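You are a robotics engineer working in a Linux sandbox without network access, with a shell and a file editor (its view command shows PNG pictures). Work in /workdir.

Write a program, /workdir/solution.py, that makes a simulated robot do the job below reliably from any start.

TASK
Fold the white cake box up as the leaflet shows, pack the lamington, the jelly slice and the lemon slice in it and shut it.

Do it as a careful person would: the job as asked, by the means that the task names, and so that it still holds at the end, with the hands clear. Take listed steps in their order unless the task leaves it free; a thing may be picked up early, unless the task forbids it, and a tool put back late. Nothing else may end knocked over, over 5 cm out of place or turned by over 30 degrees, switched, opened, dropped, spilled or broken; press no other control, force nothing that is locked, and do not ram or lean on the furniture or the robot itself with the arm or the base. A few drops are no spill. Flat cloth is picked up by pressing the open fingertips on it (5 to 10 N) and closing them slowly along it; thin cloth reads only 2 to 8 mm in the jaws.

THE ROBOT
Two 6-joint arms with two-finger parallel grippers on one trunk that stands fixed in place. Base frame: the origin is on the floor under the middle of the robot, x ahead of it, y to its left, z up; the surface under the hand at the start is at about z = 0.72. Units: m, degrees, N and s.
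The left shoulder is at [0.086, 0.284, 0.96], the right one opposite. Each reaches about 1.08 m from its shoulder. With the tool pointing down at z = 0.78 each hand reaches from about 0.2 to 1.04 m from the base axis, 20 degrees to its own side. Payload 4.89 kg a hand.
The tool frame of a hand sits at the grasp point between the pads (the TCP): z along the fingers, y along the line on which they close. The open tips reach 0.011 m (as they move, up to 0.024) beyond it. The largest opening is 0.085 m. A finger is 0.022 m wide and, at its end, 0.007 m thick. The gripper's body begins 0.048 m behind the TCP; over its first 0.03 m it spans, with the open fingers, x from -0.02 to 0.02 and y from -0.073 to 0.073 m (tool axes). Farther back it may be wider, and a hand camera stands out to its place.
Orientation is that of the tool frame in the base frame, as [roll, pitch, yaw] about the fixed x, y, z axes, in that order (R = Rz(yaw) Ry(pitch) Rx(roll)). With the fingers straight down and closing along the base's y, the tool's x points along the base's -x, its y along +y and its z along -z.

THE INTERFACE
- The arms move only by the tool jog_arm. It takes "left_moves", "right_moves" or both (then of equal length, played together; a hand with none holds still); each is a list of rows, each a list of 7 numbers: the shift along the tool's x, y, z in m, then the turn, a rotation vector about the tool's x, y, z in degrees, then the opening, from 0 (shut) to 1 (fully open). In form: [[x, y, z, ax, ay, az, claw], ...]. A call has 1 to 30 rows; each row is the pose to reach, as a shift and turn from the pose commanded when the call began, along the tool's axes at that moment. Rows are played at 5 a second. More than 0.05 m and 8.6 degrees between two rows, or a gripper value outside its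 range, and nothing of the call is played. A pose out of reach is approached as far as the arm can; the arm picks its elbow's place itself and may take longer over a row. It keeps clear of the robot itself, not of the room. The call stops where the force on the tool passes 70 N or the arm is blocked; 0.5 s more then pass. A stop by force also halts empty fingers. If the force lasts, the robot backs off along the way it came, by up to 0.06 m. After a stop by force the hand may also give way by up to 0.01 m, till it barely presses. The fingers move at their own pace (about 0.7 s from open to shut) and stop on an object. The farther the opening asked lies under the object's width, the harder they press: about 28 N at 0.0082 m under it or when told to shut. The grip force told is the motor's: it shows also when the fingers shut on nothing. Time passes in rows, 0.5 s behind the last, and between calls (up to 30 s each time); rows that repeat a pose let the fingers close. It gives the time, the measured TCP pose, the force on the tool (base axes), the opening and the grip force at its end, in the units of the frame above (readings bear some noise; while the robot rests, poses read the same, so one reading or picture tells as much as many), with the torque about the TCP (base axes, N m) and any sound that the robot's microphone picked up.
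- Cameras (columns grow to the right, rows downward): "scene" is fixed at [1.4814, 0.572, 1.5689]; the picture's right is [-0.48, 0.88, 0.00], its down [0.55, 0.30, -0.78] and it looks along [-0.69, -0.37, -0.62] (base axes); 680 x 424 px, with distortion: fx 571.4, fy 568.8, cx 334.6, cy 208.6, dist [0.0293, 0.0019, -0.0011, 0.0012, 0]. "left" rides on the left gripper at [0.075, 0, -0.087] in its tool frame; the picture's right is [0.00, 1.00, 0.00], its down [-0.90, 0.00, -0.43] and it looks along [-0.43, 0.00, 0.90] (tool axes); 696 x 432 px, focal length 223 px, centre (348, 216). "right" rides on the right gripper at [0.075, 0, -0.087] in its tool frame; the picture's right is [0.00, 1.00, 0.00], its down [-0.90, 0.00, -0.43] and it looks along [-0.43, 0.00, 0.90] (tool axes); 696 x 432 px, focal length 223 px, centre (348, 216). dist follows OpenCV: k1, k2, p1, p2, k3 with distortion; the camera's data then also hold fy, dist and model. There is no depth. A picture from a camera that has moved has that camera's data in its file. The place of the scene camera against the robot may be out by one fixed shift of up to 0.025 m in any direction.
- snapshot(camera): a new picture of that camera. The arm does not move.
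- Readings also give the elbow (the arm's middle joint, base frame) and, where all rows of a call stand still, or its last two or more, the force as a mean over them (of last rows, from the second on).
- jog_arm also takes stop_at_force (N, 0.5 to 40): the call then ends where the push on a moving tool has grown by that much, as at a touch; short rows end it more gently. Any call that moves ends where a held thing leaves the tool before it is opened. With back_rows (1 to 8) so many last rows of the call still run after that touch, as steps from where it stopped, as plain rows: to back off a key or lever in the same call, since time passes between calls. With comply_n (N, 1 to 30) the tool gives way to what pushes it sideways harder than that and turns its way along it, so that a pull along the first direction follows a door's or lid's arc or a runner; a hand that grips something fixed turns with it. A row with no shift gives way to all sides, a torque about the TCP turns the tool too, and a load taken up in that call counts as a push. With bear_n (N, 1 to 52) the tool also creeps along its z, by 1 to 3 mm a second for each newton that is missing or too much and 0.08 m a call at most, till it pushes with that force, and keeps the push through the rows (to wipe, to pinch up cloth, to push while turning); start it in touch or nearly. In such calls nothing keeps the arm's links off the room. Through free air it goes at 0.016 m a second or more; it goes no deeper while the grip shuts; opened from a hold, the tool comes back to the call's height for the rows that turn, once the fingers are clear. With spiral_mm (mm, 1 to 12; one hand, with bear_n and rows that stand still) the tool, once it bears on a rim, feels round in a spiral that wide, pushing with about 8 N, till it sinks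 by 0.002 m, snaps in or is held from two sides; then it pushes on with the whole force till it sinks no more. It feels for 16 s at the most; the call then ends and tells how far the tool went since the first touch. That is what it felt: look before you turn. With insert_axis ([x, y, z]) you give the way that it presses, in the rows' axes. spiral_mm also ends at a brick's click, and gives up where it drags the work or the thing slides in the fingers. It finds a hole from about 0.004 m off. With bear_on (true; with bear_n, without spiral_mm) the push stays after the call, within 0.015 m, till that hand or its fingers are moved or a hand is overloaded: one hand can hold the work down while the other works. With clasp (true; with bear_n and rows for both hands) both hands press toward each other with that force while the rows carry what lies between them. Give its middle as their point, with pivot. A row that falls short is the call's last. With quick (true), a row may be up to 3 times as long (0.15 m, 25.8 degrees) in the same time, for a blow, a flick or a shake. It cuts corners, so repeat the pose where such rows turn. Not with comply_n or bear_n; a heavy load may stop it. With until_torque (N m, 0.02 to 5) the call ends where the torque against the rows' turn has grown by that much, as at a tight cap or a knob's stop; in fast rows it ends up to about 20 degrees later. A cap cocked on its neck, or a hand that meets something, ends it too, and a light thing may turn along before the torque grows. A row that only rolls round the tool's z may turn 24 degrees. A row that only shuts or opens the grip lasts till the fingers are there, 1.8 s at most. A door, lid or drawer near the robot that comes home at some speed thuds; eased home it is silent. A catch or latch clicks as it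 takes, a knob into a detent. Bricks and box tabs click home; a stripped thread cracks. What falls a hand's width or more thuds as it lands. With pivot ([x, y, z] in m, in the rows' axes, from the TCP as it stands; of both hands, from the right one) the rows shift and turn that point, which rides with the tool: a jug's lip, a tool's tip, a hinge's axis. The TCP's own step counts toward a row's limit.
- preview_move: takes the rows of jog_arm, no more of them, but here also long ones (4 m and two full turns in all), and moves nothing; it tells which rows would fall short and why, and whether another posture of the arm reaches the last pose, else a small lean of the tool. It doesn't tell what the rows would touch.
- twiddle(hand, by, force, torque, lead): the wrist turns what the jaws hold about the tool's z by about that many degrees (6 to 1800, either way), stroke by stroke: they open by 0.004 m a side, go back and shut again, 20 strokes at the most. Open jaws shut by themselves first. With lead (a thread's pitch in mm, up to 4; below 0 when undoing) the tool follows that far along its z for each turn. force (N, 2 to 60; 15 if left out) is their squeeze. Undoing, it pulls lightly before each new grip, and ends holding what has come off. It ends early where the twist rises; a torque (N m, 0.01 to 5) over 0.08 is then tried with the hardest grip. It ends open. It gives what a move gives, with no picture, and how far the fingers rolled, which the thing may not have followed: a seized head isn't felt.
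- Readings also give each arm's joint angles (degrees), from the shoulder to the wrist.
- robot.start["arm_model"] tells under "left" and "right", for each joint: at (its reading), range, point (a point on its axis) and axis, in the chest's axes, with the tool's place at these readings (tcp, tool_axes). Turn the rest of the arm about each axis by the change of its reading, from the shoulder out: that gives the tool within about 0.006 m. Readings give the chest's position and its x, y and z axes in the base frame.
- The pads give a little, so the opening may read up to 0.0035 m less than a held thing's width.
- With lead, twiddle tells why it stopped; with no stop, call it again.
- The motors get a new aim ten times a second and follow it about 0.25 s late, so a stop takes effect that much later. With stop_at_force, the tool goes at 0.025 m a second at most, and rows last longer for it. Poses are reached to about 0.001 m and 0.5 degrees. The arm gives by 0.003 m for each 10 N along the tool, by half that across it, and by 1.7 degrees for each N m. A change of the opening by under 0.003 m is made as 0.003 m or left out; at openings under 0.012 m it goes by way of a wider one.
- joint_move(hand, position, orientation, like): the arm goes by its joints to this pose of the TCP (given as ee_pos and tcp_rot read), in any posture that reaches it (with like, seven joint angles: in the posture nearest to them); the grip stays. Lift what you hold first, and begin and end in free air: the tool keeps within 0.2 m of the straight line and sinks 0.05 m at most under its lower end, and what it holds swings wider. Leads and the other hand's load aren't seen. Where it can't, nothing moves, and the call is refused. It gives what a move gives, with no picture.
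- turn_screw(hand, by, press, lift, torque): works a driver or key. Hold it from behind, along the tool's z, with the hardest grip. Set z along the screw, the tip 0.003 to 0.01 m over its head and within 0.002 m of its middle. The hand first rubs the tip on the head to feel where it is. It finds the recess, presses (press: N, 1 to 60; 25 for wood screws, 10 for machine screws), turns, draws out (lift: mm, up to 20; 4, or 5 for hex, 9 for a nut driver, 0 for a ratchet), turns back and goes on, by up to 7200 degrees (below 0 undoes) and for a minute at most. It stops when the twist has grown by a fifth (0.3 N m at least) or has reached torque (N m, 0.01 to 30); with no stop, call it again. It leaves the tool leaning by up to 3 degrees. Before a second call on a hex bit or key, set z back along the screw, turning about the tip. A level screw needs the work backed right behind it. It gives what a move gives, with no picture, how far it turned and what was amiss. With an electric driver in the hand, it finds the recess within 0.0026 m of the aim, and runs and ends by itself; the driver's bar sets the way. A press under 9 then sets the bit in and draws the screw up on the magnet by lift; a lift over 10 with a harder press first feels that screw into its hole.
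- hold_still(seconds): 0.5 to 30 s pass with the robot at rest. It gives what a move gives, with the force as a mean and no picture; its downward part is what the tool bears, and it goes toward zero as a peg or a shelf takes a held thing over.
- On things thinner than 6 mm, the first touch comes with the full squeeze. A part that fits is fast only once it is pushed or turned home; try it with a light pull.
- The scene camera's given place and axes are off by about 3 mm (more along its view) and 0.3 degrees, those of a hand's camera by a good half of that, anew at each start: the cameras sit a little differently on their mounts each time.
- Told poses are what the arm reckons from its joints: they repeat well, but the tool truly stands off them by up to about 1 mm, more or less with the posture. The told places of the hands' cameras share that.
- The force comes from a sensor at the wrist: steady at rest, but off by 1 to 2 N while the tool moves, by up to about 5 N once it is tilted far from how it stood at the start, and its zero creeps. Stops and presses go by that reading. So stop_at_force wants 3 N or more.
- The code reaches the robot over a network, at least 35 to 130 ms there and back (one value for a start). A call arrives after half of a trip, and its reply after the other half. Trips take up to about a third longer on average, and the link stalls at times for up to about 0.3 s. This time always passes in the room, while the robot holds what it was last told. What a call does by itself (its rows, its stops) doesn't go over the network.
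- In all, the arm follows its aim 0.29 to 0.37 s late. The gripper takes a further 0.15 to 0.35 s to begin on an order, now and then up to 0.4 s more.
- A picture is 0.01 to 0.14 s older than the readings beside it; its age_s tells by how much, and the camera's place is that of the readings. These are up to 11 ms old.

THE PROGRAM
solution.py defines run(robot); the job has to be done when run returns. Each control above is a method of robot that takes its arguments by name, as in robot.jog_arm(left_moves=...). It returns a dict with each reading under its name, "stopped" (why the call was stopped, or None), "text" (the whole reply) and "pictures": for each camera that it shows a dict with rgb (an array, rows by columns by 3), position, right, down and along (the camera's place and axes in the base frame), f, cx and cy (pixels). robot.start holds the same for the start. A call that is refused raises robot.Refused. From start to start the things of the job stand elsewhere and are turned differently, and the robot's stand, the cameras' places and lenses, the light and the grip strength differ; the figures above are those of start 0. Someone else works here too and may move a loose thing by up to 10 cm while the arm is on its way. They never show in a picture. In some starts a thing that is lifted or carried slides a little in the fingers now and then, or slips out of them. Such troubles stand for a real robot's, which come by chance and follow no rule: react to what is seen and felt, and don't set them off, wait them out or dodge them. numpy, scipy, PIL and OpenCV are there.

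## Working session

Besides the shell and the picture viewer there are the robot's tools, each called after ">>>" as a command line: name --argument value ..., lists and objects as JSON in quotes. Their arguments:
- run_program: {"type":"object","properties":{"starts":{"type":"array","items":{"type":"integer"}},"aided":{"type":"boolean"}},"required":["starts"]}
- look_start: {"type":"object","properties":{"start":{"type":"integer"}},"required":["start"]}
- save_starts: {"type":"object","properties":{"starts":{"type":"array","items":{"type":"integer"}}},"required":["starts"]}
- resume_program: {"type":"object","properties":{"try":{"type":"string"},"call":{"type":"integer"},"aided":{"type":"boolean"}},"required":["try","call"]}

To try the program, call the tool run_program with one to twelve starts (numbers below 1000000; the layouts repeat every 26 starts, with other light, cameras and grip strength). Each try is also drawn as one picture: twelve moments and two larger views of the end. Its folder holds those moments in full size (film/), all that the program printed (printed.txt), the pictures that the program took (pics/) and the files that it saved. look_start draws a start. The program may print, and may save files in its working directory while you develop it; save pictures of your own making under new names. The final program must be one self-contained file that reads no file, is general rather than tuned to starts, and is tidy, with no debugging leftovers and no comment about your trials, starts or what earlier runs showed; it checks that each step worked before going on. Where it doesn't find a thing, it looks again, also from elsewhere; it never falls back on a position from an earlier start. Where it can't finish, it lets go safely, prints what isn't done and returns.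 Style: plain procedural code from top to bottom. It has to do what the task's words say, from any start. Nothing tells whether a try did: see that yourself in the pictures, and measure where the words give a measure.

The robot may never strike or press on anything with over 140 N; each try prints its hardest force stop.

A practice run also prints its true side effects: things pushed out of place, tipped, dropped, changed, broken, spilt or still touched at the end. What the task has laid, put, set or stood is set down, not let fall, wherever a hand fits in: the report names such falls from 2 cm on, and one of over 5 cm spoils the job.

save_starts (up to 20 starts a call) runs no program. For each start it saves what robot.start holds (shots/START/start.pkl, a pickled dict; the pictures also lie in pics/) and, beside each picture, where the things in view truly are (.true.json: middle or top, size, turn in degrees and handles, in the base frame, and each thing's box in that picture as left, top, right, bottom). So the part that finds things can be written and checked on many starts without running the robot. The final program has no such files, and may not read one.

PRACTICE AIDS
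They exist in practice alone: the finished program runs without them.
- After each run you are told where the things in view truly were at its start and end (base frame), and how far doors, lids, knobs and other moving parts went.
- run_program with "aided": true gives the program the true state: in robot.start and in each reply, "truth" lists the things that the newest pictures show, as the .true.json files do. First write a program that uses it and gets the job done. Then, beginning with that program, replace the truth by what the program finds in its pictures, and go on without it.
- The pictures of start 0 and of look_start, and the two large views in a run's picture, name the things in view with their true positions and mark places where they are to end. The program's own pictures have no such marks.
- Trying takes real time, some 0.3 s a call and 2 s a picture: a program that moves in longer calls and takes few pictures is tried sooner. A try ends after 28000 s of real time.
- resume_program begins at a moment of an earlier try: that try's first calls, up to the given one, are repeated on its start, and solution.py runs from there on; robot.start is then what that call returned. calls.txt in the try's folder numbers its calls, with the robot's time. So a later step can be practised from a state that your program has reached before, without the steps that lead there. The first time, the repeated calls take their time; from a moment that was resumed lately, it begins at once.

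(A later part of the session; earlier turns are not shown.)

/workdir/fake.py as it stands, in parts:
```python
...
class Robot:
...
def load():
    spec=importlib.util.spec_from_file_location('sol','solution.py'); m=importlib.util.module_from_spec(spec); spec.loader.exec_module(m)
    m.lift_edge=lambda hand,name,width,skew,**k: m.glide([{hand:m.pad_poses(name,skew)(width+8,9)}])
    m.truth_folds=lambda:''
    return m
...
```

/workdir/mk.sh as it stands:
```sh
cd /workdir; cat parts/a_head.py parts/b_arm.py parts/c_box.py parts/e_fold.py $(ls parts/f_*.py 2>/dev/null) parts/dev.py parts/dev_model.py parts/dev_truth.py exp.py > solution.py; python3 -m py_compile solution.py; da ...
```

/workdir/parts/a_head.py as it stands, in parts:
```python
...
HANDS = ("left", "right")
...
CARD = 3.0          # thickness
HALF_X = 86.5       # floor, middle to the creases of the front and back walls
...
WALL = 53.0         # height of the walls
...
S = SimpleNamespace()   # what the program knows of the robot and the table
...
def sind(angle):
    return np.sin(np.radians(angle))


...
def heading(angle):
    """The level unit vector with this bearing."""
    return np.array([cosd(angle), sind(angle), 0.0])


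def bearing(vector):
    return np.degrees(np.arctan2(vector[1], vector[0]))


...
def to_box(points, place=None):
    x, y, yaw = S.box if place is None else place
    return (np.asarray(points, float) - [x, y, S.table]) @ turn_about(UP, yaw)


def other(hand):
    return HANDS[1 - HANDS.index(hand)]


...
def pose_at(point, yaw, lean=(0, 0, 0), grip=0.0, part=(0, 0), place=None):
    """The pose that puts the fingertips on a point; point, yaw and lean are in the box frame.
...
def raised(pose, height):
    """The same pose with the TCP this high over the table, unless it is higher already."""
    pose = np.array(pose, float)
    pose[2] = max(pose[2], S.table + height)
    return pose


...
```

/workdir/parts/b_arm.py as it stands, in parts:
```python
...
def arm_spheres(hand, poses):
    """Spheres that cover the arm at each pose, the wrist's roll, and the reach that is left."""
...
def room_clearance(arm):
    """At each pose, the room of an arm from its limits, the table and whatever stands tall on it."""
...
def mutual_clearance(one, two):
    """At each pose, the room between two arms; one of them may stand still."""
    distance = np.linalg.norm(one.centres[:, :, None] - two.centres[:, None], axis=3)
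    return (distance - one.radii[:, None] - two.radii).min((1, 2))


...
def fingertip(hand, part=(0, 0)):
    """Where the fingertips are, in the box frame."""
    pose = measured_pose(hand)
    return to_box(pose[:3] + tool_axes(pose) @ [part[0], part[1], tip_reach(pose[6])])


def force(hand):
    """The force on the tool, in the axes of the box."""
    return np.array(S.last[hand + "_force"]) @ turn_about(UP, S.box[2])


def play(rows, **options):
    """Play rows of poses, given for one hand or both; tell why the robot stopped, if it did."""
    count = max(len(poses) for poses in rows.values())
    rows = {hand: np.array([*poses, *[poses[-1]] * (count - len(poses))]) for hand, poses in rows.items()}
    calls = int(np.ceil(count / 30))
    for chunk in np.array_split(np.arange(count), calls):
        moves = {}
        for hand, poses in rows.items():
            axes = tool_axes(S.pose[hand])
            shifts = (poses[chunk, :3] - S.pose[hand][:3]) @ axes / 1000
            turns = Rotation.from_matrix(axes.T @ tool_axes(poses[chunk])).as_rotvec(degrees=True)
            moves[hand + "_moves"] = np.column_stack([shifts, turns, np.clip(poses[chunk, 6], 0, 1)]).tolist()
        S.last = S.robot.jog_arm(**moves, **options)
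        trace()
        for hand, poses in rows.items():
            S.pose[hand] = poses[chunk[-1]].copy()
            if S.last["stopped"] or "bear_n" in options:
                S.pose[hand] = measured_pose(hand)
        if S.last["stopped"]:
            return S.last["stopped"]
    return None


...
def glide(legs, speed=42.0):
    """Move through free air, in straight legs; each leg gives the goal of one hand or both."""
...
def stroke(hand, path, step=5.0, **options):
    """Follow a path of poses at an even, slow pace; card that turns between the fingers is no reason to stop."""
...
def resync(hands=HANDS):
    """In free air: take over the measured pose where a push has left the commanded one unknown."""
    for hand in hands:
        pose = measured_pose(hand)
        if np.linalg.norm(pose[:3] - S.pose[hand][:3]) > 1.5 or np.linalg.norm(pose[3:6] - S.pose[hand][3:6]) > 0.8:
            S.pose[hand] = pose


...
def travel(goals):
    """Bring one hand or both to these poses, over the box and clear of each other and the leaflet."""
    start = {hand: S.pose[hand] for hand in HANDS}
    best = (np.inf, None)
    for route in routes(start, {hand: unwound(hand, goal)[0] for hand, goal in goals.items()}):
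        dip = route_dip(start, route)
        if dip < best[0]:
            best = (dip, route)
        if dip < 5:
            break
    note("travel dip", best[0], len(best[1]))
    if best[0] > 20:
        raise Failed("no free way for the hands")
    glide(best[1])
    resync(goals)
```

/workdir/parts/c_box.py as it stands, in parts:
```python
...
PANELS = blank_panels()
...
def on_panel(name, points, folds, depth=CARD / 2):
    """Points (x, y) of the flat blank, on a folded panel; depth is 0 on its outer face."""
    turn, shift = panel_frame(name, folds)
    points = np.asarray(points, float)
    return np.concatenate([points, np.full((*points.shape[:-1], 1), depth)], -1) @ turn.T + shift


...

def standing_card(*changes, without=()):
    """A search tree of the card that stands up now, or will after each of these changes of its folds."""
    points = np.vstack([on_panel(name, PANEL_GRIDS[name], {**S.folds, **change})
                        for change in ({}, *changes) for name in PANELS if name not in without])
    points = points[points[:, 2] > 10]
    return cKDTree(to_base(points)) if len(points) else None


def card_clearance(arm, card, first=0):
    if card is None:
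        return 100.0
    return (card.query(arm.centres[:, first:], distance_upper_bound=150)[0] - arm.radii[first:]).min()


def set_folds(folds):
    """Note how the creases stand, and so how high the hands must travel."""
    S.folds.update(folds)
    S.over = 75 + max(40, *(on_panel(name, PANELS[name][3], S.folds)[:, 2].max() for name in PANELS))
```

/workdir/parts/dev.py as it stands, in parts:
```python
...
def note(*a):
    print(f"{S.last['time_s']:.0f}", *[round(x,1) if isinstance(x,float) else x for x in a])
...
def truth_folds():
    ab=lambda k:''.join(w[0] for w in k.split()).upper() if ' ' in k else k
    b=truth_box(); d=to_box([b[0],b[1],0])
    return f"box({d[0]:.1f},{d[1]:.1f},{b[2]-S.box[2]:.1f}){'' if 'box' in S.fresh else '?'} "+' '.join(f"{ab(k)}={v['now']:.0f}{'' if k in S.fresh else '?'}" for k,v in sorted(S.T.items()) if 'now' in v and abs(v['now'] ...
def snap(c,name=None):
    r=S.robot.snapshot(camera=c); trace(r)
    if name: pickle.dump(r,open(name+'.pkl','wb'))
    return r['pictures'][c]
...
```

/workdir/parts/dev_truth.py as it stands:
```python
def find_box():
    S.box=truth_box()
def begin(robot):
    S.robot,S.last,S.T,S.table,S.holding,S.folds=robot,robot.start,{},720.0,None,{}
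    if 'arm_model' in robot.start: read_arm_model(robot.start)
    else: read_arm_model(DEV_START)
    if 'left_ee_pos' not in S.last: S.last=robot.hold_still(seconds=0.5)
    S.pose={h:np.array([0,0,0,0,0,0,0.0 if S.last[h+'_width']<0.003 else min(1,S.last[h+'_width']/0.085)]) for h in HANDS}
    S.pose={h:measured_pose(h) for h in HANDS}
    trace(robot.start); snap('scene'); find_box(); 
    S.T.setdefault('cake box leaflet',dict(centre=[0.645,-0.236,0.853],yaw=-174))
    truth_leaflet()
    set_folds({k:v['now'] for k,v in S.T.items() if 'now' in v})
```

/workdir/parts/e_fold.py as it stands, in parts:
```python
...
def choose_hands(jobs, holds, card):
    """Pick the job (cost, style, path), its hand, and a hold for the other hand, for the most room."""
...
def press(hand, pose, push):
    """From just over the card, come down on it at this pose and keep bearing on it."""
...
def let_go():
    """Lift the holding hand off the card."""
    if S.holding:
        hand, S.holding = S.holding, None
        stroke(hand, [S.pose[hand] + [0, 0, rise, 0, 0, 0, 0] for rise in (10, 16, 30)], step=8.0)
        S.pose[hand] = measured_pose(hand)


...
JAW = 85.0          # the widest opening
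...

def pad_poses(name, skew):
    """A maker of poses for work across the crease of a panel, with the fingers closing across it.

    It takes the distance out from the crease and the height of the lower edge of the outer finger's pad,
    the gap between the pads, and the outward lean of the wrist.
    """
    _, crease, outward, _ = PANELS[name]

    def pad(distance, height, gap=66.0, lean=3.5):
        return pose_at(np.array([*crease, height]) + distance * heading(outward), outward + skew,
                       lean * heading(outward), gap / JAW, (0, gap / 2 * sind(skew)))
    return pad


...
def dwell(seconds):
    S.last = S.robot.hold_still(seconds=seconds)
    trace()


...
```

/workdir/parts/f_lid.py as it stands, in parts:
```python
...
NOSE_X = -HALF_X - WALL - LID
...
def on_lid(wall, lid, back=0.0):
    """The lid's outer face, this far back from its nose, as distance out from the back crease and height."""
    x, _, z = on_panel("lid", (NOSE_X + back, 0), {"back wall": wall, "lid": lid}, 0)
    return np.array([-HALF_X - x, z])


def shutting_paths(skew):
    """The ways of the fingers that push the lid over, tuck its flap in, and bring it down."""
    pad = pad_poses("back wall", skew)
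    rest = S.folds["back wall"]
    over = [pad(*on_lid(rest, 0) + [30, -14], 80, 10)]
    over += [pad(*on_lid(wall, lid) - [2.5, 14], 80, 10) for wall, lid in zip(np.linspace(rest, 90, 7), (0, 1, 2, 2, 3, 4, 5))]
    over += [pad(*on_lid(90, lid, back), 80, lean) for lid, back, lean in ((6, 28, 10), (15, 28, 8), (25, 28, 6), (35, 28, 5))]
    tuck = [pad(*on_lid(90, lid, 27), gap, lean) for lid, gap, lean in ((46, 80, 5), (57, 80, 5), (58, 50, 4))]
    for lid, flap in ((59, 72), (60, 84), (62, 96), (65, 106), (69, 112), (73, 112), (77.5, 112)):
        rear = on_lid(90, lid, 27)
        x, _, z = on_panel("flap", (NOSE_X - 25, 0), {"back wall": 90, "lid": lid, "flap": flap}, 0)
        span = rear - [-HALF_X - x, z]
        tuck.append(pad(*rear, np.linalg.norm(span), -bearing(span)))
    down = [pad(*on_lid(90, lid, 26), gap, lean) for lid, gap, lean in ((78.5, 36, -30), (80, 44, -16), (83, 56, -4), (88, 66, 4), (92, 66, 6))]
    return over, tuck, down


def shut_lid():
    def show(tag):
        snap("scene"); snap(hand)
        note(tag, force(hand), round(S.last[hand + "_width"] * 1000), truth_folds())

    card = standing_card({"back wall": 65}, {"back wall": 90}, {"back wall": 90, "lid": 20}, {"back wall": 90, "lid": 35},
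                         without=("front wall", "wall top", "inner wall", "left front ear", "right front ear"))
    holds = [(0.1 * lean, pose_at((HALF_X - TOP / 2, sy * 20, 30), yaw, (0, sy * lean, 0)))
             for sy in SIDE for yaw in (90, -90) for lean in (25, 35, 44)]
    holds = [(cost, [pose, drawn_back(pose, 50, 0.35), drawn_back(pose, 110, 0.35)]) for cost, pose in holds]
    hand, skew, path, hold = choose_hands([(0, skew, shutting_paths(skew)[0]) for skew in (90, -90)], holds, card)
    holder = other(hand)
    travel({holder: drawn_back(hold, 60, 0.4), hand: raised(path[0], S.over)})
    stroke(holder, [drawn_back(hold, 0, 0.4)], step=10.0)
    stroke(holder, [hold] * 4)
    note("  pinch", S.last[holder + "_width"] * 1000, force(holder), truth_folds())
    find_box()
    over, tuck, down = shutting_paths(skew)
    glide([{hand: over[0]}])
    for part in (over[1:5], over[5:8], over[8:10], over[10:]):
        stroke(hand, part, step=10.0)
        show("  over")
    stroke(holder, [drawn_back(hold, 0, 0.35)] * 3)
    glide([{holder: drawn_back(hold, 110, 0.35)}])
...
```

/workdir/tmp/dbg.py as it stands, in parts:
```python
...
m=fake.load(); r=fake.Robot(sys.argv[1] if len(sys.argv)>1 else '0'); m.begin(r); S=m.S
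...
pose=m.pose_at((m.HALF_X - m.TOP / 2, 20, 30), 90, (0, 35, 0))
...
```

>>> resume_program --try "030_start0" --call 249 --aided true

```text
start 0: the program ran to its end; ended at 626 s after 55 calls; force stops 0; side effects: cake box leaflet is still touched; picture: runs/032_start0/film.png
truly, at the start (base frame, m): white cake box middle [0.63, 0.129, 0.721], turned 111.0 degrees; lamington middle [0.946, 0.124, 0.743], turned 146.0 degrees; white cake box inside top [0.628, 0.129, 0.723], turned 111.0 degrees; jelly slice middle [0.9, 0.065, 0.742], turned 139.0 degrees; lemon slice middle [0.854, 0.006, 0.742], turned 144.0 degrees; cake box leaflet middle [0.645, -0.236, 0.853], turned -174.0 degrees; white cake box right front ear middle [0.697, 0.27, 0.721], turned to -0.0 degrees (shut 90.0, open 0.0); white cake box right side middle [0.592, 0.231, 0.721], turned to -0.0 degrees (shut 90.0, open 0.0); white cake box left back ear middle [0.563, -0.011, 0.721], turned to 0.0 degrees (shut 90.0, open 0.0); white cake box left lid wing middle [0.454, -0.041, 0.721], turned to 0.0 degrees (shut 90.0, open 0.0); white cake box right back ear middle [0.487, 0.191, 0.721], turned to 0.0 degrees (shut 90.0, open 0.0); white cake box left side middle [0.668, 0.028, 0.721], turned to -0.0 degrees (shut 90.0, open 0.0); white cake box lid middle [0.423, 0.051, 0.721], turned to 0.0 degrees (shut 90.0, open 0.0); white cake box front wall middle [0.736, 0.169, 0.721], turned to -0.0 degrees (shut 90.0, open 0.0); white cake box back wall middle [0.524, 0.089, 0.721], turned to -0.0 degrees (shut 90.0, open 0.0); white cake box wall top middle [0.764, 0.18, 0.721], turned to -0.0 degrees (shut 90.0, open 0.0)
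truly, at the end (base frame, m): white cake box middle [0.691, 0.15, 0.721], turned 111.0 degrees; lamington middle [0.946, 0.124, 0.743], turned 146.0 degrees; white cake box inside top [0.689, 0.15, 0.723], turned 111.0 degrees; jelly slice middle [0.9, 0.065, 0.742], turned 139.0 degrees; lemon slice middle [0.854, 0.006, 0.742], turned 144.0 degrees; cake box leaflet middle [0.615, -0.305, 0.899], turned -163.0 degrees; white cake box right lid wing middle [0.566, 0.185, 0.847], turned to 91.9 degrees (shut 90.0, open 0.0); white cake box lid flap middle [0.592, 0.113, 0.928], turned to 80.7 degrees (shut 90.0, open 0.0); white cake box lid middle [0.574, 0.106, 0.842], turned to 40.3 degrees (shut 90.0, open 0.0); white cake box right side middle [0.662, 0.227, 0.748], turned to 89.5 degrees (shut 90.0, open 0.0); white cake box right back ear middle [0.593, 0.17, 0.748], turned to 87.5 degrees (shut 90.0, open 0.0); white cake box left lid wing middle [0.62, 0.042, 0.847], turned to 91.2 degrees (shut 90.0, open 0.0); white cake box back wall middle [0.593, 0.113, 0.741], turned to 47.9 degrees (shut 90.0, open 0.0); white cake box wall top middle [0.769, 0.18, 0.775], turned to 83.9 degrees (shut 90.0, open 0.0); white cake box left back ear middle [0.631, 0.072, 0.748], turned to 88.1 degrees (shut 90.0, open 0.0); white cake box inner wall middle [0.765, 0.179, 0.749], turned to 95.3 degrees (shut 90.0, open 0.0)
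truly, parts that move: white cake box right front ear turns from 90 (shut) to 0 (open) degrees: -0 at the start, -0 to -0 on the way, -0 at the end; white cake box right side turns from 90 (shut) to 0 (open) degrees: -0 at the start, -0 to 89.5 on the way, 89.5 at the end; white cake box left back ear turns from 90 (shut) to 0 (open) degrees: 0 at the start, 0 to 90 on the way, 88.1 at the end; white cake box left lid wing turns from 90 (shut) to 0 (open) degrees: 0 at the start, 0 to 91.2 on the way, 91.2 at the end; white cake box right back ear turns from 90 (shut) to 0 (open) degrees: 0 at the start, 0 to 90 on the way, 87.5 at the end; white cake box left side turns from 90 (shut) to 0 (open) degrees: -0 at the start, -0 to 89.4 on the way, 89.4 at the end; white cake box lid turns from 90 (shut) to 0 (open) degrees: 0 at the start, -0.5 to 72 on the way, 40.3 at the end; white cake box front wall turns from 90 (shut) to 0 (open) degrees: -0 at the start, -0 to 90 on the way, 89.5 at the end
   >> ['taken']
545 choice 13 right 90 hold [83. 37. 47.] 90.0 [-16.  41.]
545 travel dip 0.0 3
554   pinch 9.7 [-0.2 -0.3 -0.7] box(-0.1,-0.4,0.1) BW=35? flap=66 LBE=88 LW=92 RBE=88 RW=91
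560   over [-1.6  0.7  0.2] 79 box(-0.1,-0.3,0.1) BW=62? flap=66 LBE=88 LW=92 lid=3 RBE=88? RW=91
563   over [-1.3  0.3  0.4] 79 box(-0.1,-0.3,0.1) BW=62? flap=66 LBE=90 LW=92 lid=7 RBE=88? RW=91
565   over [-1.7  1.1  0.4] 80 box(-0.1,-0.3,0.1) BW=62? flap=66 LBE=90 LW=92 lid=13 RBE=88? RW=91
567   over [-2.4 -0.2  1.1] 80 box(-0.1,-0.3,0.1) BW=62? flap=66 LBE=90 LW=92 lid=34 RBE=88? RW=91
571 travel dip 0.0 3
576   alone [-1.1 -0.   0.8] 80 box(11.8,0.1,-0.1) BW=90 flap=66 LBE=90? LW=92 lid=30 RBE=88? RW=91
579   tuck [-1.  -0.6  3.5] 81 box(30.4,-0.5,-0.1) BW=90 flap=62 LBE=90? LW=92 lid=46 RBE=88? RW=91
580   tuck [-0.9  1.1 16.3] 72 box(29.6,-0.9,0.1) BW=90 flap=83 LBE=90? LW=92 lid=39 RBE=88? RW=91
582   tuck [ 0.4 -0.8  1.9] 42 box(29.6,-0.9,0.1) BW=90 flap=131 LBE=90? LW=92 lid=51 RBE=88? RW=91
   >> ['right hand out of reach, approached as far as the arm can: row 2 (row 2: joint 3 at its end (1 is at the shoulder); short by 0.003 m and 3.0 degrees)']
584   tuck [ 0.6 -0.6  1.6] 37 box(25.5,-0.4,0.1) BW=90 flap=135 LBE=90? LW=92 lid=54 RBE=88? RW=91
   >> ['right hand out of reach, approached as far as the arm can: row 1 (row 1: joint 3 at its end (1 is at the shoulder); short by 0.004 m and 2.0 degrees)']
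585   tuck [ 0.5 -0.2  2.2] 34 box(25.3,-0.8,-0.1) BW=90 flap=139 LBE=90? LW=92 lid=55 RBE=88? RW=91
   >> ['right hand out of reach, approached as far as the arm can: row 1 (row 1: joint 3 at its end (1 is at the shoulder); short by 0.004 m and 1.0 degrees)']
587   tuck [ 1.1 -1.2  3.3] 33 box(24.9,-1.9,-0.1) BW=89 flap=141 LBE=90? LW=92 lid=56 RBE=88? RW=91
588   tuck [-0.3  1.2  4.2] 47 box(26.6,-1.5,0.1) BW=90 flap=115 LBE=90 LW=92 lid=57 RBE=88? RW=91
591   tuck [-1.6  0.8  1.5] 67 box(35.8,-0.3,0.5) BW=90 flap=81 LBE=90 LW=92 lid=72 RBE=90? RW=91
597   pressed [-1.9  1.2  1.2] 67 box(35.8,-0.3,0.5) BW=90 flap=81 LBE=90 LW=92 lid=72 RBE=90? RW=91
600 shut [-1.2  1.5 -0.2] 67 box(54.2,-0.6,0.1) BW=70 flap=81 LBE=88 LW=92 lid=52 RBE=88 RW=91
620 travel dip 0.0 3
626 box(55.3,-0.5,-0.1) BW=48 flap=81 LBE=88 LW=92 lid=40 RBE=88 RW=91
```

View /workdir/runs/032_start0/film.png

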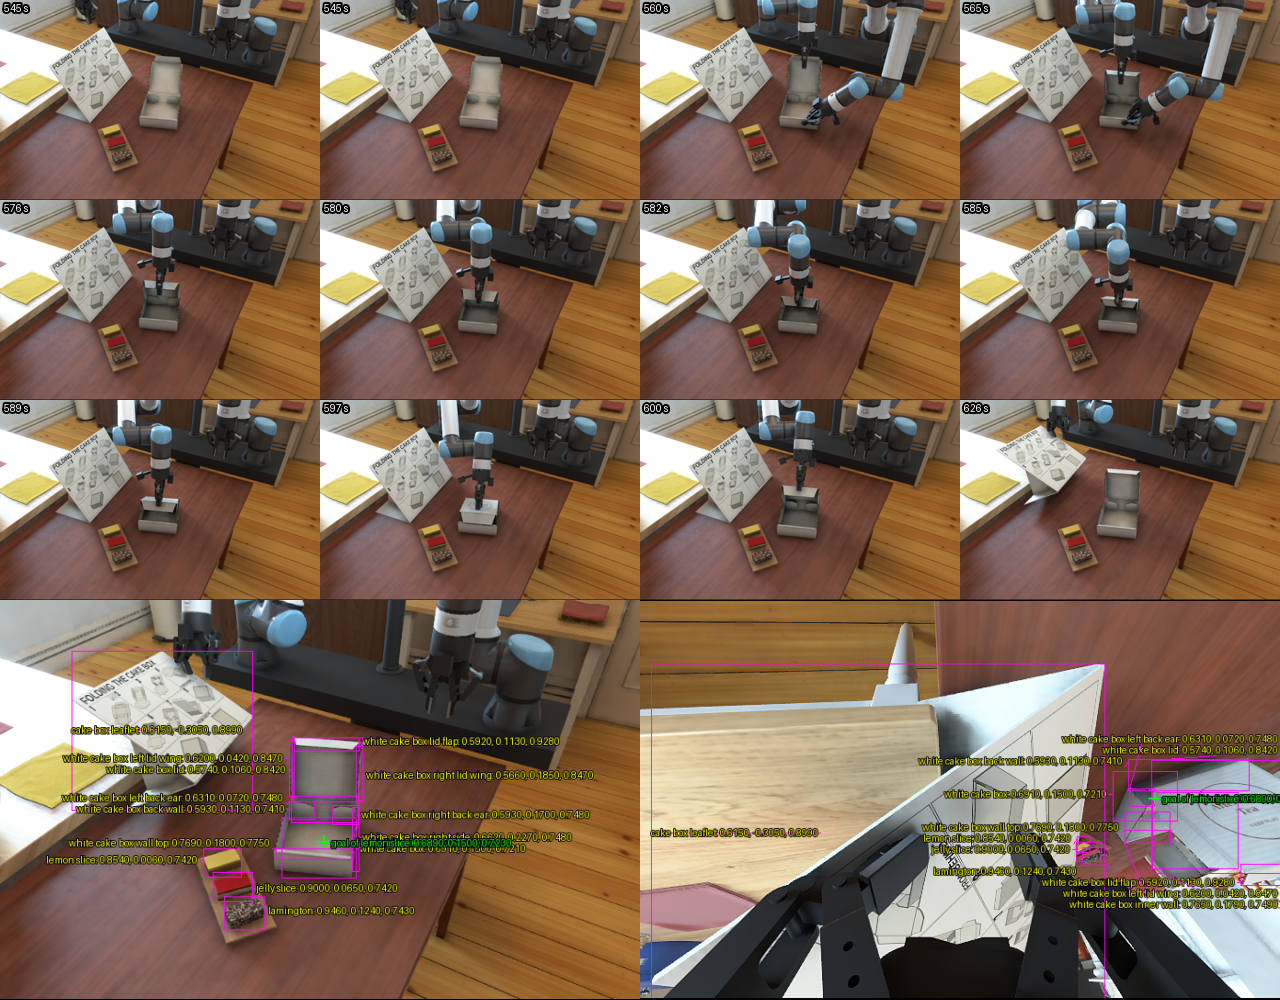

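```bash
cd /workdir && cat mont.py crop.py; ls runs/032_start0/pics | grep png | wc -l; ls runs/032_start0/pics | grep png | tr '\n' ' '
```

```text
import sys,glob
from PIL import Image, ImageDraw
d=sys.argv[1]
if not '/' in d: d=sorted(glob.glob(f'runs/{d}*'))[-1] if d!='last' else sorted(glob.glob('runs/*'))[-1]
fs=[f for f in sorted(glob.glob(d+'/pics/*.png')) if not f.split('/')[-1].startswith('000')]
if len(sys.argv)>2 and sys.argv[2]!='all':
    fs=eval('fs['+sys.argv[2]+']') if ':' in sys.argv[2] else [fs[int(i)] for i in sys.argv[2].split(',')]
sc=float(sys.argv[3]) if len(sys.argv)>3 else (1 if len(fs)<=4 else 0.72)
nc=2 if len(fs)<=4 else 3 if sc>0.55 else 4
w,h=int(696*sc),int(432*sc)
W=Image.new('RGB',(w*min(nc,len(fs)),h*((len(fs)+nc-1)//nc)))
for k,f in enumerate(fs):
    im=Image.open(f).convert('RGB').resize((w,h),Image.LANCZOS); ImageDraw.Draw(im).text((4,4),f.split('/')[-1],fill=(0,255,0))
    W.paste(im,((k%nc)*w,(k//nc)*h))
W.save('tmp/m.png'); print(d,len(fs))
import sys,glob
from PIL import Image, ImageDraw
d=sorted(glob.glob('runs/*'))[-1] if sys.argv[1]=='last' else sorted(glob.glob(f'runs/{sys.argv[1]}*'))[-1]
fs=[f for f in sorted(glob.glob(d+'/pics/*.png')) if not f.split('/')[-1].startswith('000')]
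if sys.argv[2]!='all': fs=eval('fs['+sys.argv[2]+']') if ':' in sys.argv[2] else [fs[int(i)] for i in sys.argv[2].split(',')]
box=tuple(int(v) for v in sys.argv[3].split(',')); sc=float(sys.argv[4]); w,h=int((box[2]-box[0])*sc),int((box[3]-box[1])*sc)
nc=max(1,min(len(fs),1400//w))
W=Image.new('RGB',(w*nc,h*((len(fs)+nc-1)//nc)))
for k,f in enumerate(fs):
    im=Image.open(f).convert('RGB').crop(box).resize((w,h),Image.LANCZOS); ImageDraw.Draw(im).text((4,4),f.split('/')[-1],fill=(0,255,0))
    W.paste(im,((k%nc)*w,(k//nc)*h))
W.save('tmp/m.png'); print(d,len(fs))
33
301_scene.png 302_scene.png 308_scene.png 309_right.png 311_scene.png 312_right.png 314_scene.png 315_right.png 317_scene.png 318_right.png 322_scene.png 323_right.png 325_scene.png 326_right.png 328_scene.png 329_right.png 331_scene.png 332_right.png 334_scene.png 335_right.png 337_scene.png 338_right.png 340_scene.png 341_right.png 343_scene.png 344_right.png 346_scene.png 347_right.png 349_scene.png 350_right.png 352_scene.png 353_right.png 356_scene.png 
```

```bash
cd /workdir && tail -8 runs/032_start0/calls.txt | cut -c1-400; python3 crop.py last 9,11,13,15,17,19,21,23,25,27,29,31 150,0,550,432 0.85 >/dev/null; cp tmp/m.png tmp/m1.png; python3 crop.py last 8,10,12,14,16,18,20,22,24,26,28,30 260,110,420,320 2.1
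```

```text
297 597.4 s snapshot
298 597.5 s snapshot
299 599.7 s jog_arm
300 599.8 s snapshot
301 599.8 s snapshot
302 620.4 s hold_still
303 625.6 s jog_arm
304 625.7 s snapshot
runs/032_start0 12
```

View /workdir/tmp/m.png

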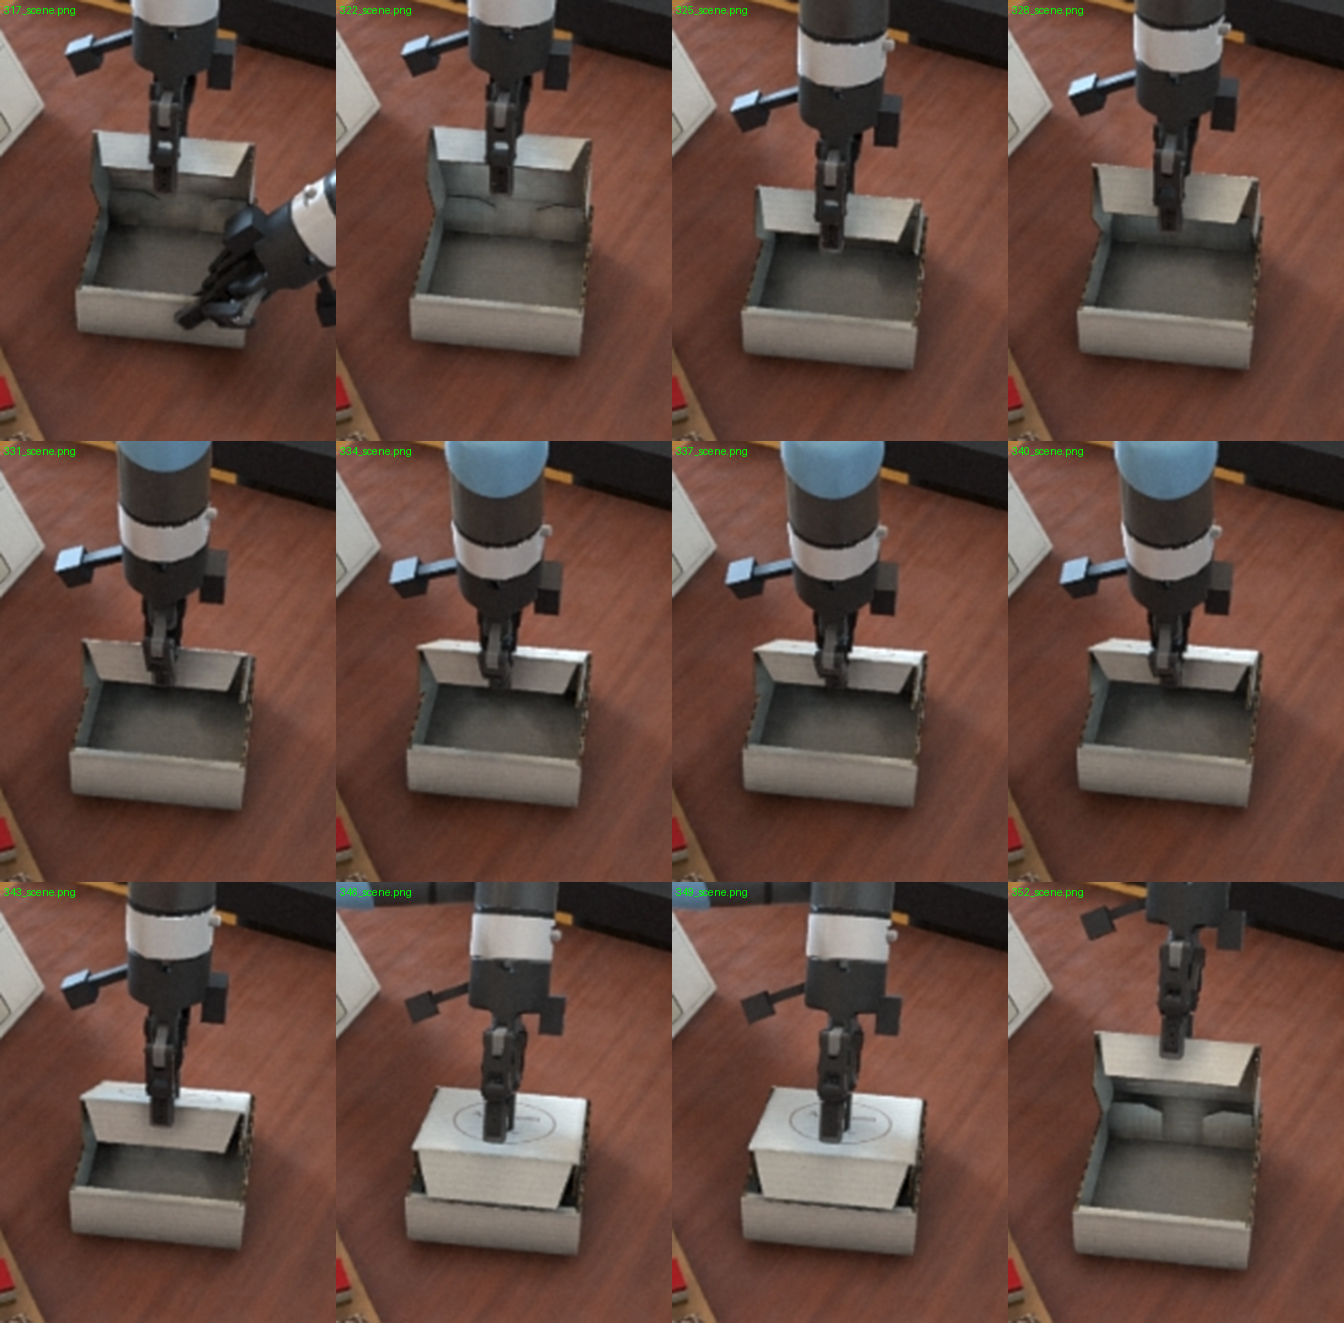

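```bash
cd /workdir && ls runs/032_start0 runs/032_start0/film; python3 - <<'EOF'
import json
for t in json.load(open('shots/0/pics/000_scene.true.json'))['things']:
    if 'leaflet' in t['name']: print(t)
print(open('runs/032_start0/pics/356_scene.json').read())
EOF
python3 - <<'EOF'
from PIL import Image
a=Image.open('/workdir/runs/032_start0/pics/352_scene.png').crop((60,0,400,290)).resize((680,580),Image.LANCZOS)
b=Image.open('/workdir/runs/032_start0/pics/356_scene.png').crop((60,0,400,290)).resize((680,580),Image.LANCZOS)
W=Image.new('RGB',(1360,580)); W.paste(a,(0,0)); W.paste(b,(680,0)); W.save('/workdir/tmp/m.png')
EOF
```

```text
runs/032_start0:
calls.txt
film
film.png
pics
printed.txt
solution.py

runs/032_start0/film:
00_545s.png
01_545s.png
02_560s.png
03_565s.png
04_576s.png
05_580s.png
06_582s.png
07_585s.png
08_589s.png
09_597s.png
10_600s.png
11_626s.png
{'name': 'cake box leaflet', 'centre': [0.645, -0.236, 0.853], 'size': [0.42, 0.193, 0.265], 'yaw': -174.0, 'tilt': 0, 'foot_top_z': [0.72, 0.985], 'box': [102, 57, 281, 263]}
{"position": [1.4814, 0.572, 1.5689], "right": [-0.4762, 0.8793, 0.0], "down": [0.5488, 0.2972, -0.7813], "along": [-0.6871, -0.372, -0.6241], "f": 571.4, "cx": 334.6, "cy": 208.6, "fy": 568.8, "dist": [0.0293, 0.0019, -0.0011, 0.0012, 0], "model": "radial", "age_s": 0.073}
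```

View /workdir/tmp/m.png

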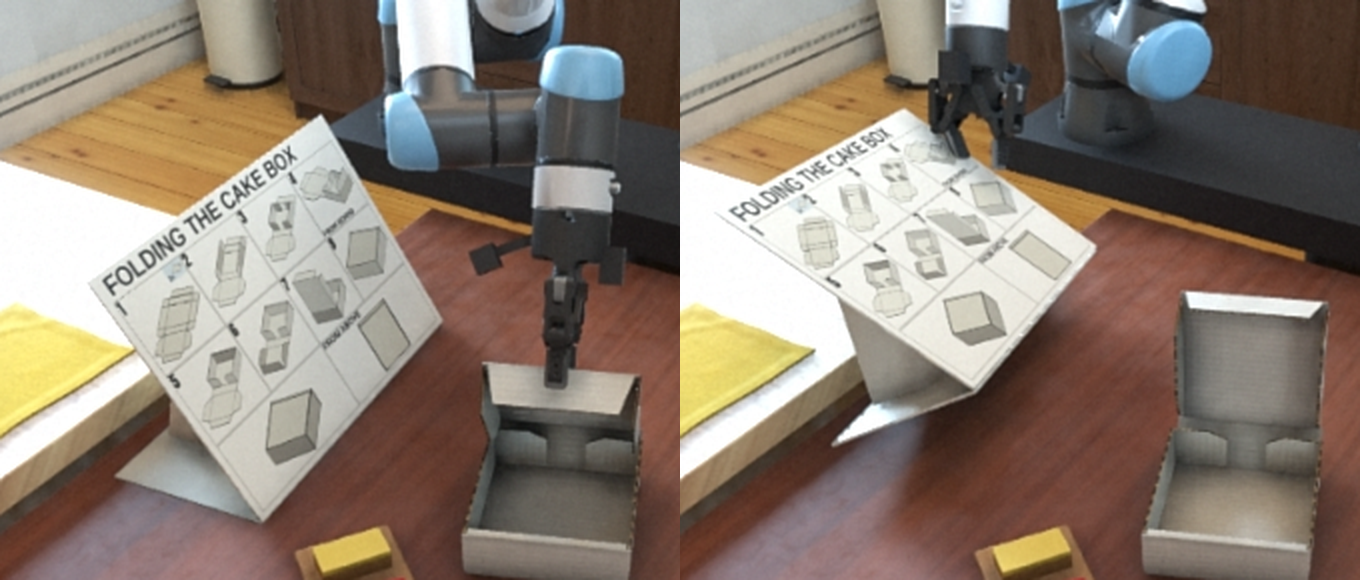

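```bash
cd /workdir && cat > tmp/lf.py <<'EOF'
import json,numpy as np,cv2
c=json.load(open('runs/032_start0/pics/352_scene.json'))
R=np.array([c['right'],c['down'],c['along']]); P=np.array(c['position'])*1000
def ray(u,v):
    p=cv2.undistortPoints(np.array([[[u,v]]],float),np.array([[c['f'],0,c['cx']],[0,c['fy'],c['cy']],[0,0,1]]),np.array(c['dist']))[0,0]
    return np.array([*p,1])@R
def at(u,v,z): r=ray(u,v); return P+r*(z-P[2])/r[2]
bl,br=at(191,261,720),at(281.5,161,720); print(bl,br,np.linalg.norm(bl-br), 'base rear',at(60+117/2,478/2,720))
u=(br-bl)/np.linalg.norm(br-bl)
for px,b in (((105,140),bl),((220,57.5),br)):
    r=ray(*px); t=((b-P)@u)/(r@u); print(P+t*r)
def proj(p):
    q=(np.array(p)-P)@R.T; return q[0]/q[2]*c['f']+c['cx'],q[1]/q[2]*c['fy']+c['cy']
print(proj([520,-330,1030]), 'seen at', 60+(983-680)/2,160/2)
EOF
python3 tmp/lf.py
```

```text
[ 850.85799049 -117.56620503  720.        ] [ 435.00133135 -155.04466835  720.        ] 417.54208908568023 base rear [ 871.75182538 -304.80804297  720.        ]
[ 863.88796163 -262.14524566  986.36996269]
[ 448.5965691  -305.89584122  984.12618249]
(np.float64(190.8076098542817), np.float64(48.66907660277957)) seen at 211.5 80.0
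```

```bash
cd /workdir
python3 - <<'EOF'
p='parts/b_arm.py'; s=open(p).read()
s=s.replace('''            if S.last["stopped"] or "bear_n" in options:
''','''            if S.last["stopped"] or "bear_n" in options or f"{hand} hand out of reach" in S.last["text"]:
''')
s=s.replace('''    start = {hand: S.pose[hand] for hand in HANDS}
    best = (np.inf, None)
''','''    resync(goals)
    start = {hand: S.pose[hand] for hand in HANDS}
    best = (np.inf, None)
''')
open(p,'w').write(s)
p='parts/f_lid.py'; s=open(p).read()
i=s.index('def shutting_paths')
s=s[:i]+'''def shutting_paths(skew):
    """The ways of the fingers that push the lid over, tuck its flap in, and bring it down."""
    pad = pad_poses("back wall", skew)
    rest = S.folds["back wall"]
    over = [pad(*on_lid(rest, 0) + [30, -14], 80, 10)]
    over += [pad(*on_lid(wall, lid) - [2.5, 14], 80, 10) for wall, lid in zip(np.linspace(rest, 90, 7), (0, 1, 2, 2, 3, 4, 5))]
    over += [pad(*on_lid(90, lid, 30), 80, lean) for lid, lean in ((6, 10), (15, 8), (25, 8), (35, 8), (46, 10), (57, 12))]
    tuck = [pad(*on_lid(90, 58, 30), 52, 12)]
    for lid, flap in ((60, 72), (63, 84), (66, 96), (70, 106), (73, 110), (77.5, 108)):
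        rear = on_lid(90, lid, 30)
        x, _, z = on_panel("flap", (NOSE_X - 22, 0), {"back wall": 90, "lid": lid, "flap": flap}, 0)
        span = rear - [-HALF_X - x, z]
        tuck.append(pad(*rear, np.linalg.norm(span), -bearing(span)))
    down = [pad(*on_lid(90, lid, 29), gap, lean) for lid, gap, lean in ((78.5, 38, -22), (80, 46, -12), (83, 56, -2), (88, 66, 4), (92, 66, 6))]
    return over, tuck, down


def rim_holds():
    """Ways to press on the top of the front wall near a corner, clear of the lid."""
    holds = [(0.1 * lean, pose_at((HALF_X + 6.5, sy * 52, WALL + CARD + 7 * sind(lean)), yaw, (ahead, sy * lean, 0)))
             for sy in SIDE for yaw in (0, 180) for lean in (25, 35, 44) for ahead in (0, 8)]
    return [(cost, [pose, pose + [0, 0, 30, 0, 0, 0, 0]]) for cost, pose in holds]


def shut_lid():
    def show(tag):
        snap("scene"); snap(hand)
        note(tag, force(hand), force(holder), round(S.last[hand + "_width"] * 1000), truth_folds())

    card = standing_card(*({"back wall": 90, "lid": lid} for lid in range(0, 70, 10)), only=("lid", "flap", "left wing", "right wing"))
    jobs = [(0, skew, list(itertools.chain(*shutting_paths(skew)))) for skew in (90, -90)]
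    hand, skew, path, hold = choose_hands(jobs, rim_holds(), card)
    holder = other(hand)
    travel({holder: hold + [0, 0, 20, 0, 0, 0, 0], hand: raised(path[0], S.over)})
    press(holder, hold, 30)
    note("  held", fingertip(holder), force(holder), truth_folds())
    find_box()
    over, tuck, down = shutting_paths(skew)
    glide([{hand: over[0]}])
    for part in (over[1:8], over[8:12], over[12:]):
        stroke(hand, part, step=10.0)
        show("  over")
    for part in (tuck[:1], tuck[1:3], tuck[3:5], tuck[5:], down[:2], down[2:]):
        stroke(hand, part, step=5.0)
        show("  tuck")
    dwell(6)
    show("  pressed")
    stroke(hand, [raised(down[-1], 150)], step=10.0)
    show("shut")
    let_go()
    set_folds({"back wall": 90, "lid": 90})
'''
open(p,'w').write(s)
p='parts/c_box.py'; s=open(p).read()
s=s.replace('def standing_card(*changes, without=()):','def standing_card(*changes, only=PANELS):').replace('for name in PANELS if name not in without])','for name in only])')
open(p,'w').write(s)
EOF
sh mk.sh; python3 fake.py 0
```

```text
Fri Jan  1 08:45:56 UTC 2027Traceback (most recent call last):
  File "/workdir/fake.py", line 33, in <module>
    t=time.time(); r=Robot(n); m.run(r); print('start',n,'calls',r.calls,'sim',r.r['time_s'],'cpu',time.time()-t)
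                               ~~~~~^^^
  File "/workdir/solution.py", line 881, in run
    shut_lid()
    ~~~~~~~~^^
  File "/workdir/solution.py", line 806, in shut_lid
    hand, skew, path, hold = choose_hands(jobs, rim_holds(), card)
                             ~~~~~~~~~~~~^^^^^^^^^^^^^^^^^^^^^^^^^
  File "/workdir/solution.py", line 511, in choose_hands
    raise Failed("the hands have no room at the box")
sol.Failed: the hands have no room at the box
```

```bash
cd /workdir && cat > tmp/dbg.py <<'EOF'
import sys; sys.path.insert(0,'.')
import fake, numpy as np, itertools
m=fake.load(); r=fake.Robot(sys.argv[1] if len(sys.argv)>1 else '0'); m.begin(r); S=m.S
m.set_folds({'right side':90,'left side':90,'left front ear':90,'right front ear':90,'front wall':90,'wall top':82,'inner wall':97,'left back ear':88,'right back ear':88,'left wing':91,'right wing':91,'flap':66,'back wall':35})
print(S.box)
card = m.standing_card(*({"back wall": 90, "lid": lid} for lid in range(0, 70, 10)), only=("lid", "flap", "left wing", "right wing"))
for hand in m.HANDS:
  for skew in (90,-90):
    path=np.array(list(itertools.chain(*m.shutting_paths(skew))))
    w=m.arm_spheres(hand,path)
    print(hand,skew,m.room_clearance(w).round())
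    for cost,(pose,out) in m.rim_holds():
        arm=m.arm_spheres(m.other(hand),[pose,out]); held=m.arm_spheres(m.other(hand),[pose])
        mc=m.mutual_clearance(w,held)
        if mc.min()>-30: print('   ',m.to_box(pose[:3]).round(),(pose[3]-S.box[2]).round(),pose[4:6].round(),m.room_clearance(arm).round(),round(m.card_clearance(arm,card)),mc.min().round(),mc.argmin())
EOF
python3 tmp/dbg.py
```

```text
[630.  129.4  20.7]
left 90 [ 91. 100. 100. 100. 100. 100. 100. 100. 100. 100. 100. 100. 100. 100. 100. 100. 100. 100. 100. 100. 100. 100. 100. 100. 100. 100.]
    [ 93. -66.  80.] 0.0 [ 12. -33.] [-27. -27.] -9 -25.0 24
    [ 96. -66.  79.] 0.0 [ 20. -30.] [-16. -16.] -5 -28.0 20
    [ 93. -69.  78.] 0.0 [ 16. -41.] [-16. -13.] -2 -19.0 25
    [ 96. -69.  78.] 0.0 [ 23. -38.] [-2.  1.] -1 -17.0 20
    [ 93. -66.  80.] 180.0 [ 12. -33.] [18. 33.] -9 -25.0 24
    [ 96. -66.  79.] 180.0 [ 20. -30.] [33. 48.] -5 -28.0 20
    [ 93. -69.  78.] 180.0 [ 16. -41.] [-16.  -3.] -2 -19.0 25
    [ 96. -69.  78.] 180.0 [ 23. -38.] [-2. 14.] -1 -17.0 20
left -90 [100. 100. 100. 100. 100. 100. 100. 100. 100. 100. 100. 100. 100. 100. 100. 100. 100. 100. 100. 100. 100. 100. 100. 100. 100. 100.]
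    [ 93. -62.  81.] 0.0 [  9. -23.] [-32. -32.] -14 -29.0 21
    [ 93. -66.  80.] 0.0 [ 12. -33.] [-27. -27.] -9 -19.0 21
    [ 96. -66.  79.] 0.0 [ 20. -30.] [-16. -16.] -5 -23.0 20
    [ 93. -69.  78.] 0.0 [ 16. -41.] [-16. -13.] -2 -6.0 21
    [ 96. -69.  78.] 0.0 [ 23. -38.] [-2.  1.] -1 -8.0 20
    [ 93. -62.  81.] 180.0 [  9. -23.] [59. 73.] -14 -29.0 21
    [ 93. -66.  80.] 180.0 [ 12. -33.] [18. 33.] -9 -19.0 21
    [ 96. -66.  79.] 180.0 [ 20. -30.] [33. 48.] -5 -23.0 20
    [ 93. -69.  78.] 180.0 [ 16. -41.] [-16.  -3.] -2 -6.0 21
    [ 96. -69.  78.] 180.0 [ 23. -38.] [-2. 14.] -1 -8.0 20
right 90 [100. 100. 100. 100. 100. 100. 100. 100. 100. 100. 100. 100. 100. 100. 100.  68.  33.  -1. -35. -55. -73. -39.   3.  44.  66.  76.]
    [93. 62. 81.] 0.0 [-9. 23.] [42. 42.] -14 -29.0 21
    [93. 66. 80.] 0.0 [-12.  33.] [32. 32.] -9 -19.0 21
    [96. 66. 79.] 0.0 [-5. 36.] [17. 17.] -5 -23.0 20
    [93. 69. 78.] 0.0 [-16.  41.] [24. 24.] -2 -6.0 21
    [96. 69. 78.] 0.0 [-8. 44.] [5. 5.] -1 -8.0 20
    [93. 62. 81.] 180.0 [-9. 23.] [100. 100.] -14 -29.0 21
    [93. 66. 80.] 180.0 [-12.  33.] [100. 100.] -9 -19.0 21
    [96. 66. 79.] 180.0 [-5. 36.] [100. 100.] -5 -23.0 20
    [93. 69. 78.] 180.0 [-16.  41.] [ 92. 100.] -2 -6.0 21
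    [96. 69. 78.] 180.0 [-8. 44.] [ 91. 100.] -1 -8.0 20
right -90 [100. 100. 100. 100. 100. 100. 100. 100. 100. 100. 100. 100. 100. 100. 100.  68.  33.  -1. -35. -55. -73. -39.   3.  44.  66.  76.]
    [93. 66. 80.] 0.0 [-12.  33.] [32. 32.] -9 -25.0 24
    [96. 66. 79.] 0.0 [-5. 36.] [17. 17.] -5 -28.0 20
    [93. 69. 78.] 0.0 [-16.  41.] [24. 24.] -2 -19.0 25
    [96. 69. 78.] 0.0 [-8. 44.] [5. 5.] -1 -17.0 20
    [93. 66. 80.] 180.0 [-12.  33.] [100. 100.] -9 -25.0 24
    [96. 66. 79.] 180.0 [-5. 36.] [100. 100.] -5 -28.0 20
    [93. 69. 78.] 180.0 [-16.  41.] [ 92. 100.] -2 -19.0 25
    [96. 69. 78.] 180.0 [-8. 44.] [ 91. 100.] -1 -17.0 20
```

```bash
cd /workdir && python3 - <<'EOF'
p='parts/e_fold.py'; s=open(p).read()
s=s.replace('def pad_poses(name, skew):','def pad_poses(name, skew, along=0.0):')
s=s.replace('''        return pose_at(np.array([*crease, height]) + distance * heading(outward), outward + skew,
                       lean * heading(outward), gap / JAW, (0, gap / 2 * sind(skew)))''','''        point = np.array([*crease, height]) + distance * heading(outward) + along * heading(outward + 90)
        return pose_at(point, outward + skew, lean * heading(outward), gap / JAW, (0, gap / 2 * sind(skew)))''')
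open(p,'w').write(s)
p='parts/f_lid.py'; s=open(p).read()
s=s.replace('def shutting_paths(skew):','def shutting_paths(skew, along):').replace('pad = pad_poses("back wall", skew)','pad = pad_poses("back wall", skew, along)')
s=s.replace('sy * 52, WALL','sy * 62, WALL').replace("for lean in (25, 35, 44) for ahead in (0, 8)]","for lean in (30, 37, 44) for ahead in (0, 8)]")
s=s.replace('''    jobs = [(0, skew, list(itertools.chain(*shutting_paths(skew)))) for skew in (90, -90)]
    hand, skew, path, hold = choose''','''    jobs = [(0.3 * abs(along), (skew, along), list(itertools.chain(*shutting_paths(skew, along))))
            for skew in (90, -90) for along in (0, 12, -12, 24, -24)]
    hand, style, path, hold = choose''')
s=s.replace("shutting_paths(skew)\n    glide","shutting_paths(*style)\n    glide")
open(p,'w').write(s)
EOF
sh mk.sh; python3 fake.py 0 | head -3
```

```text
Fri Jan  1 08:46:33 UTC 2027
0 choice 1 left (-90, -24) hold [ 96. -76.  79.] 180.0 [ 21. -32.]
0 travel dip 0.0 3
9   held [ 93.  -62.   58.6] [0. 0. 0.] 
```

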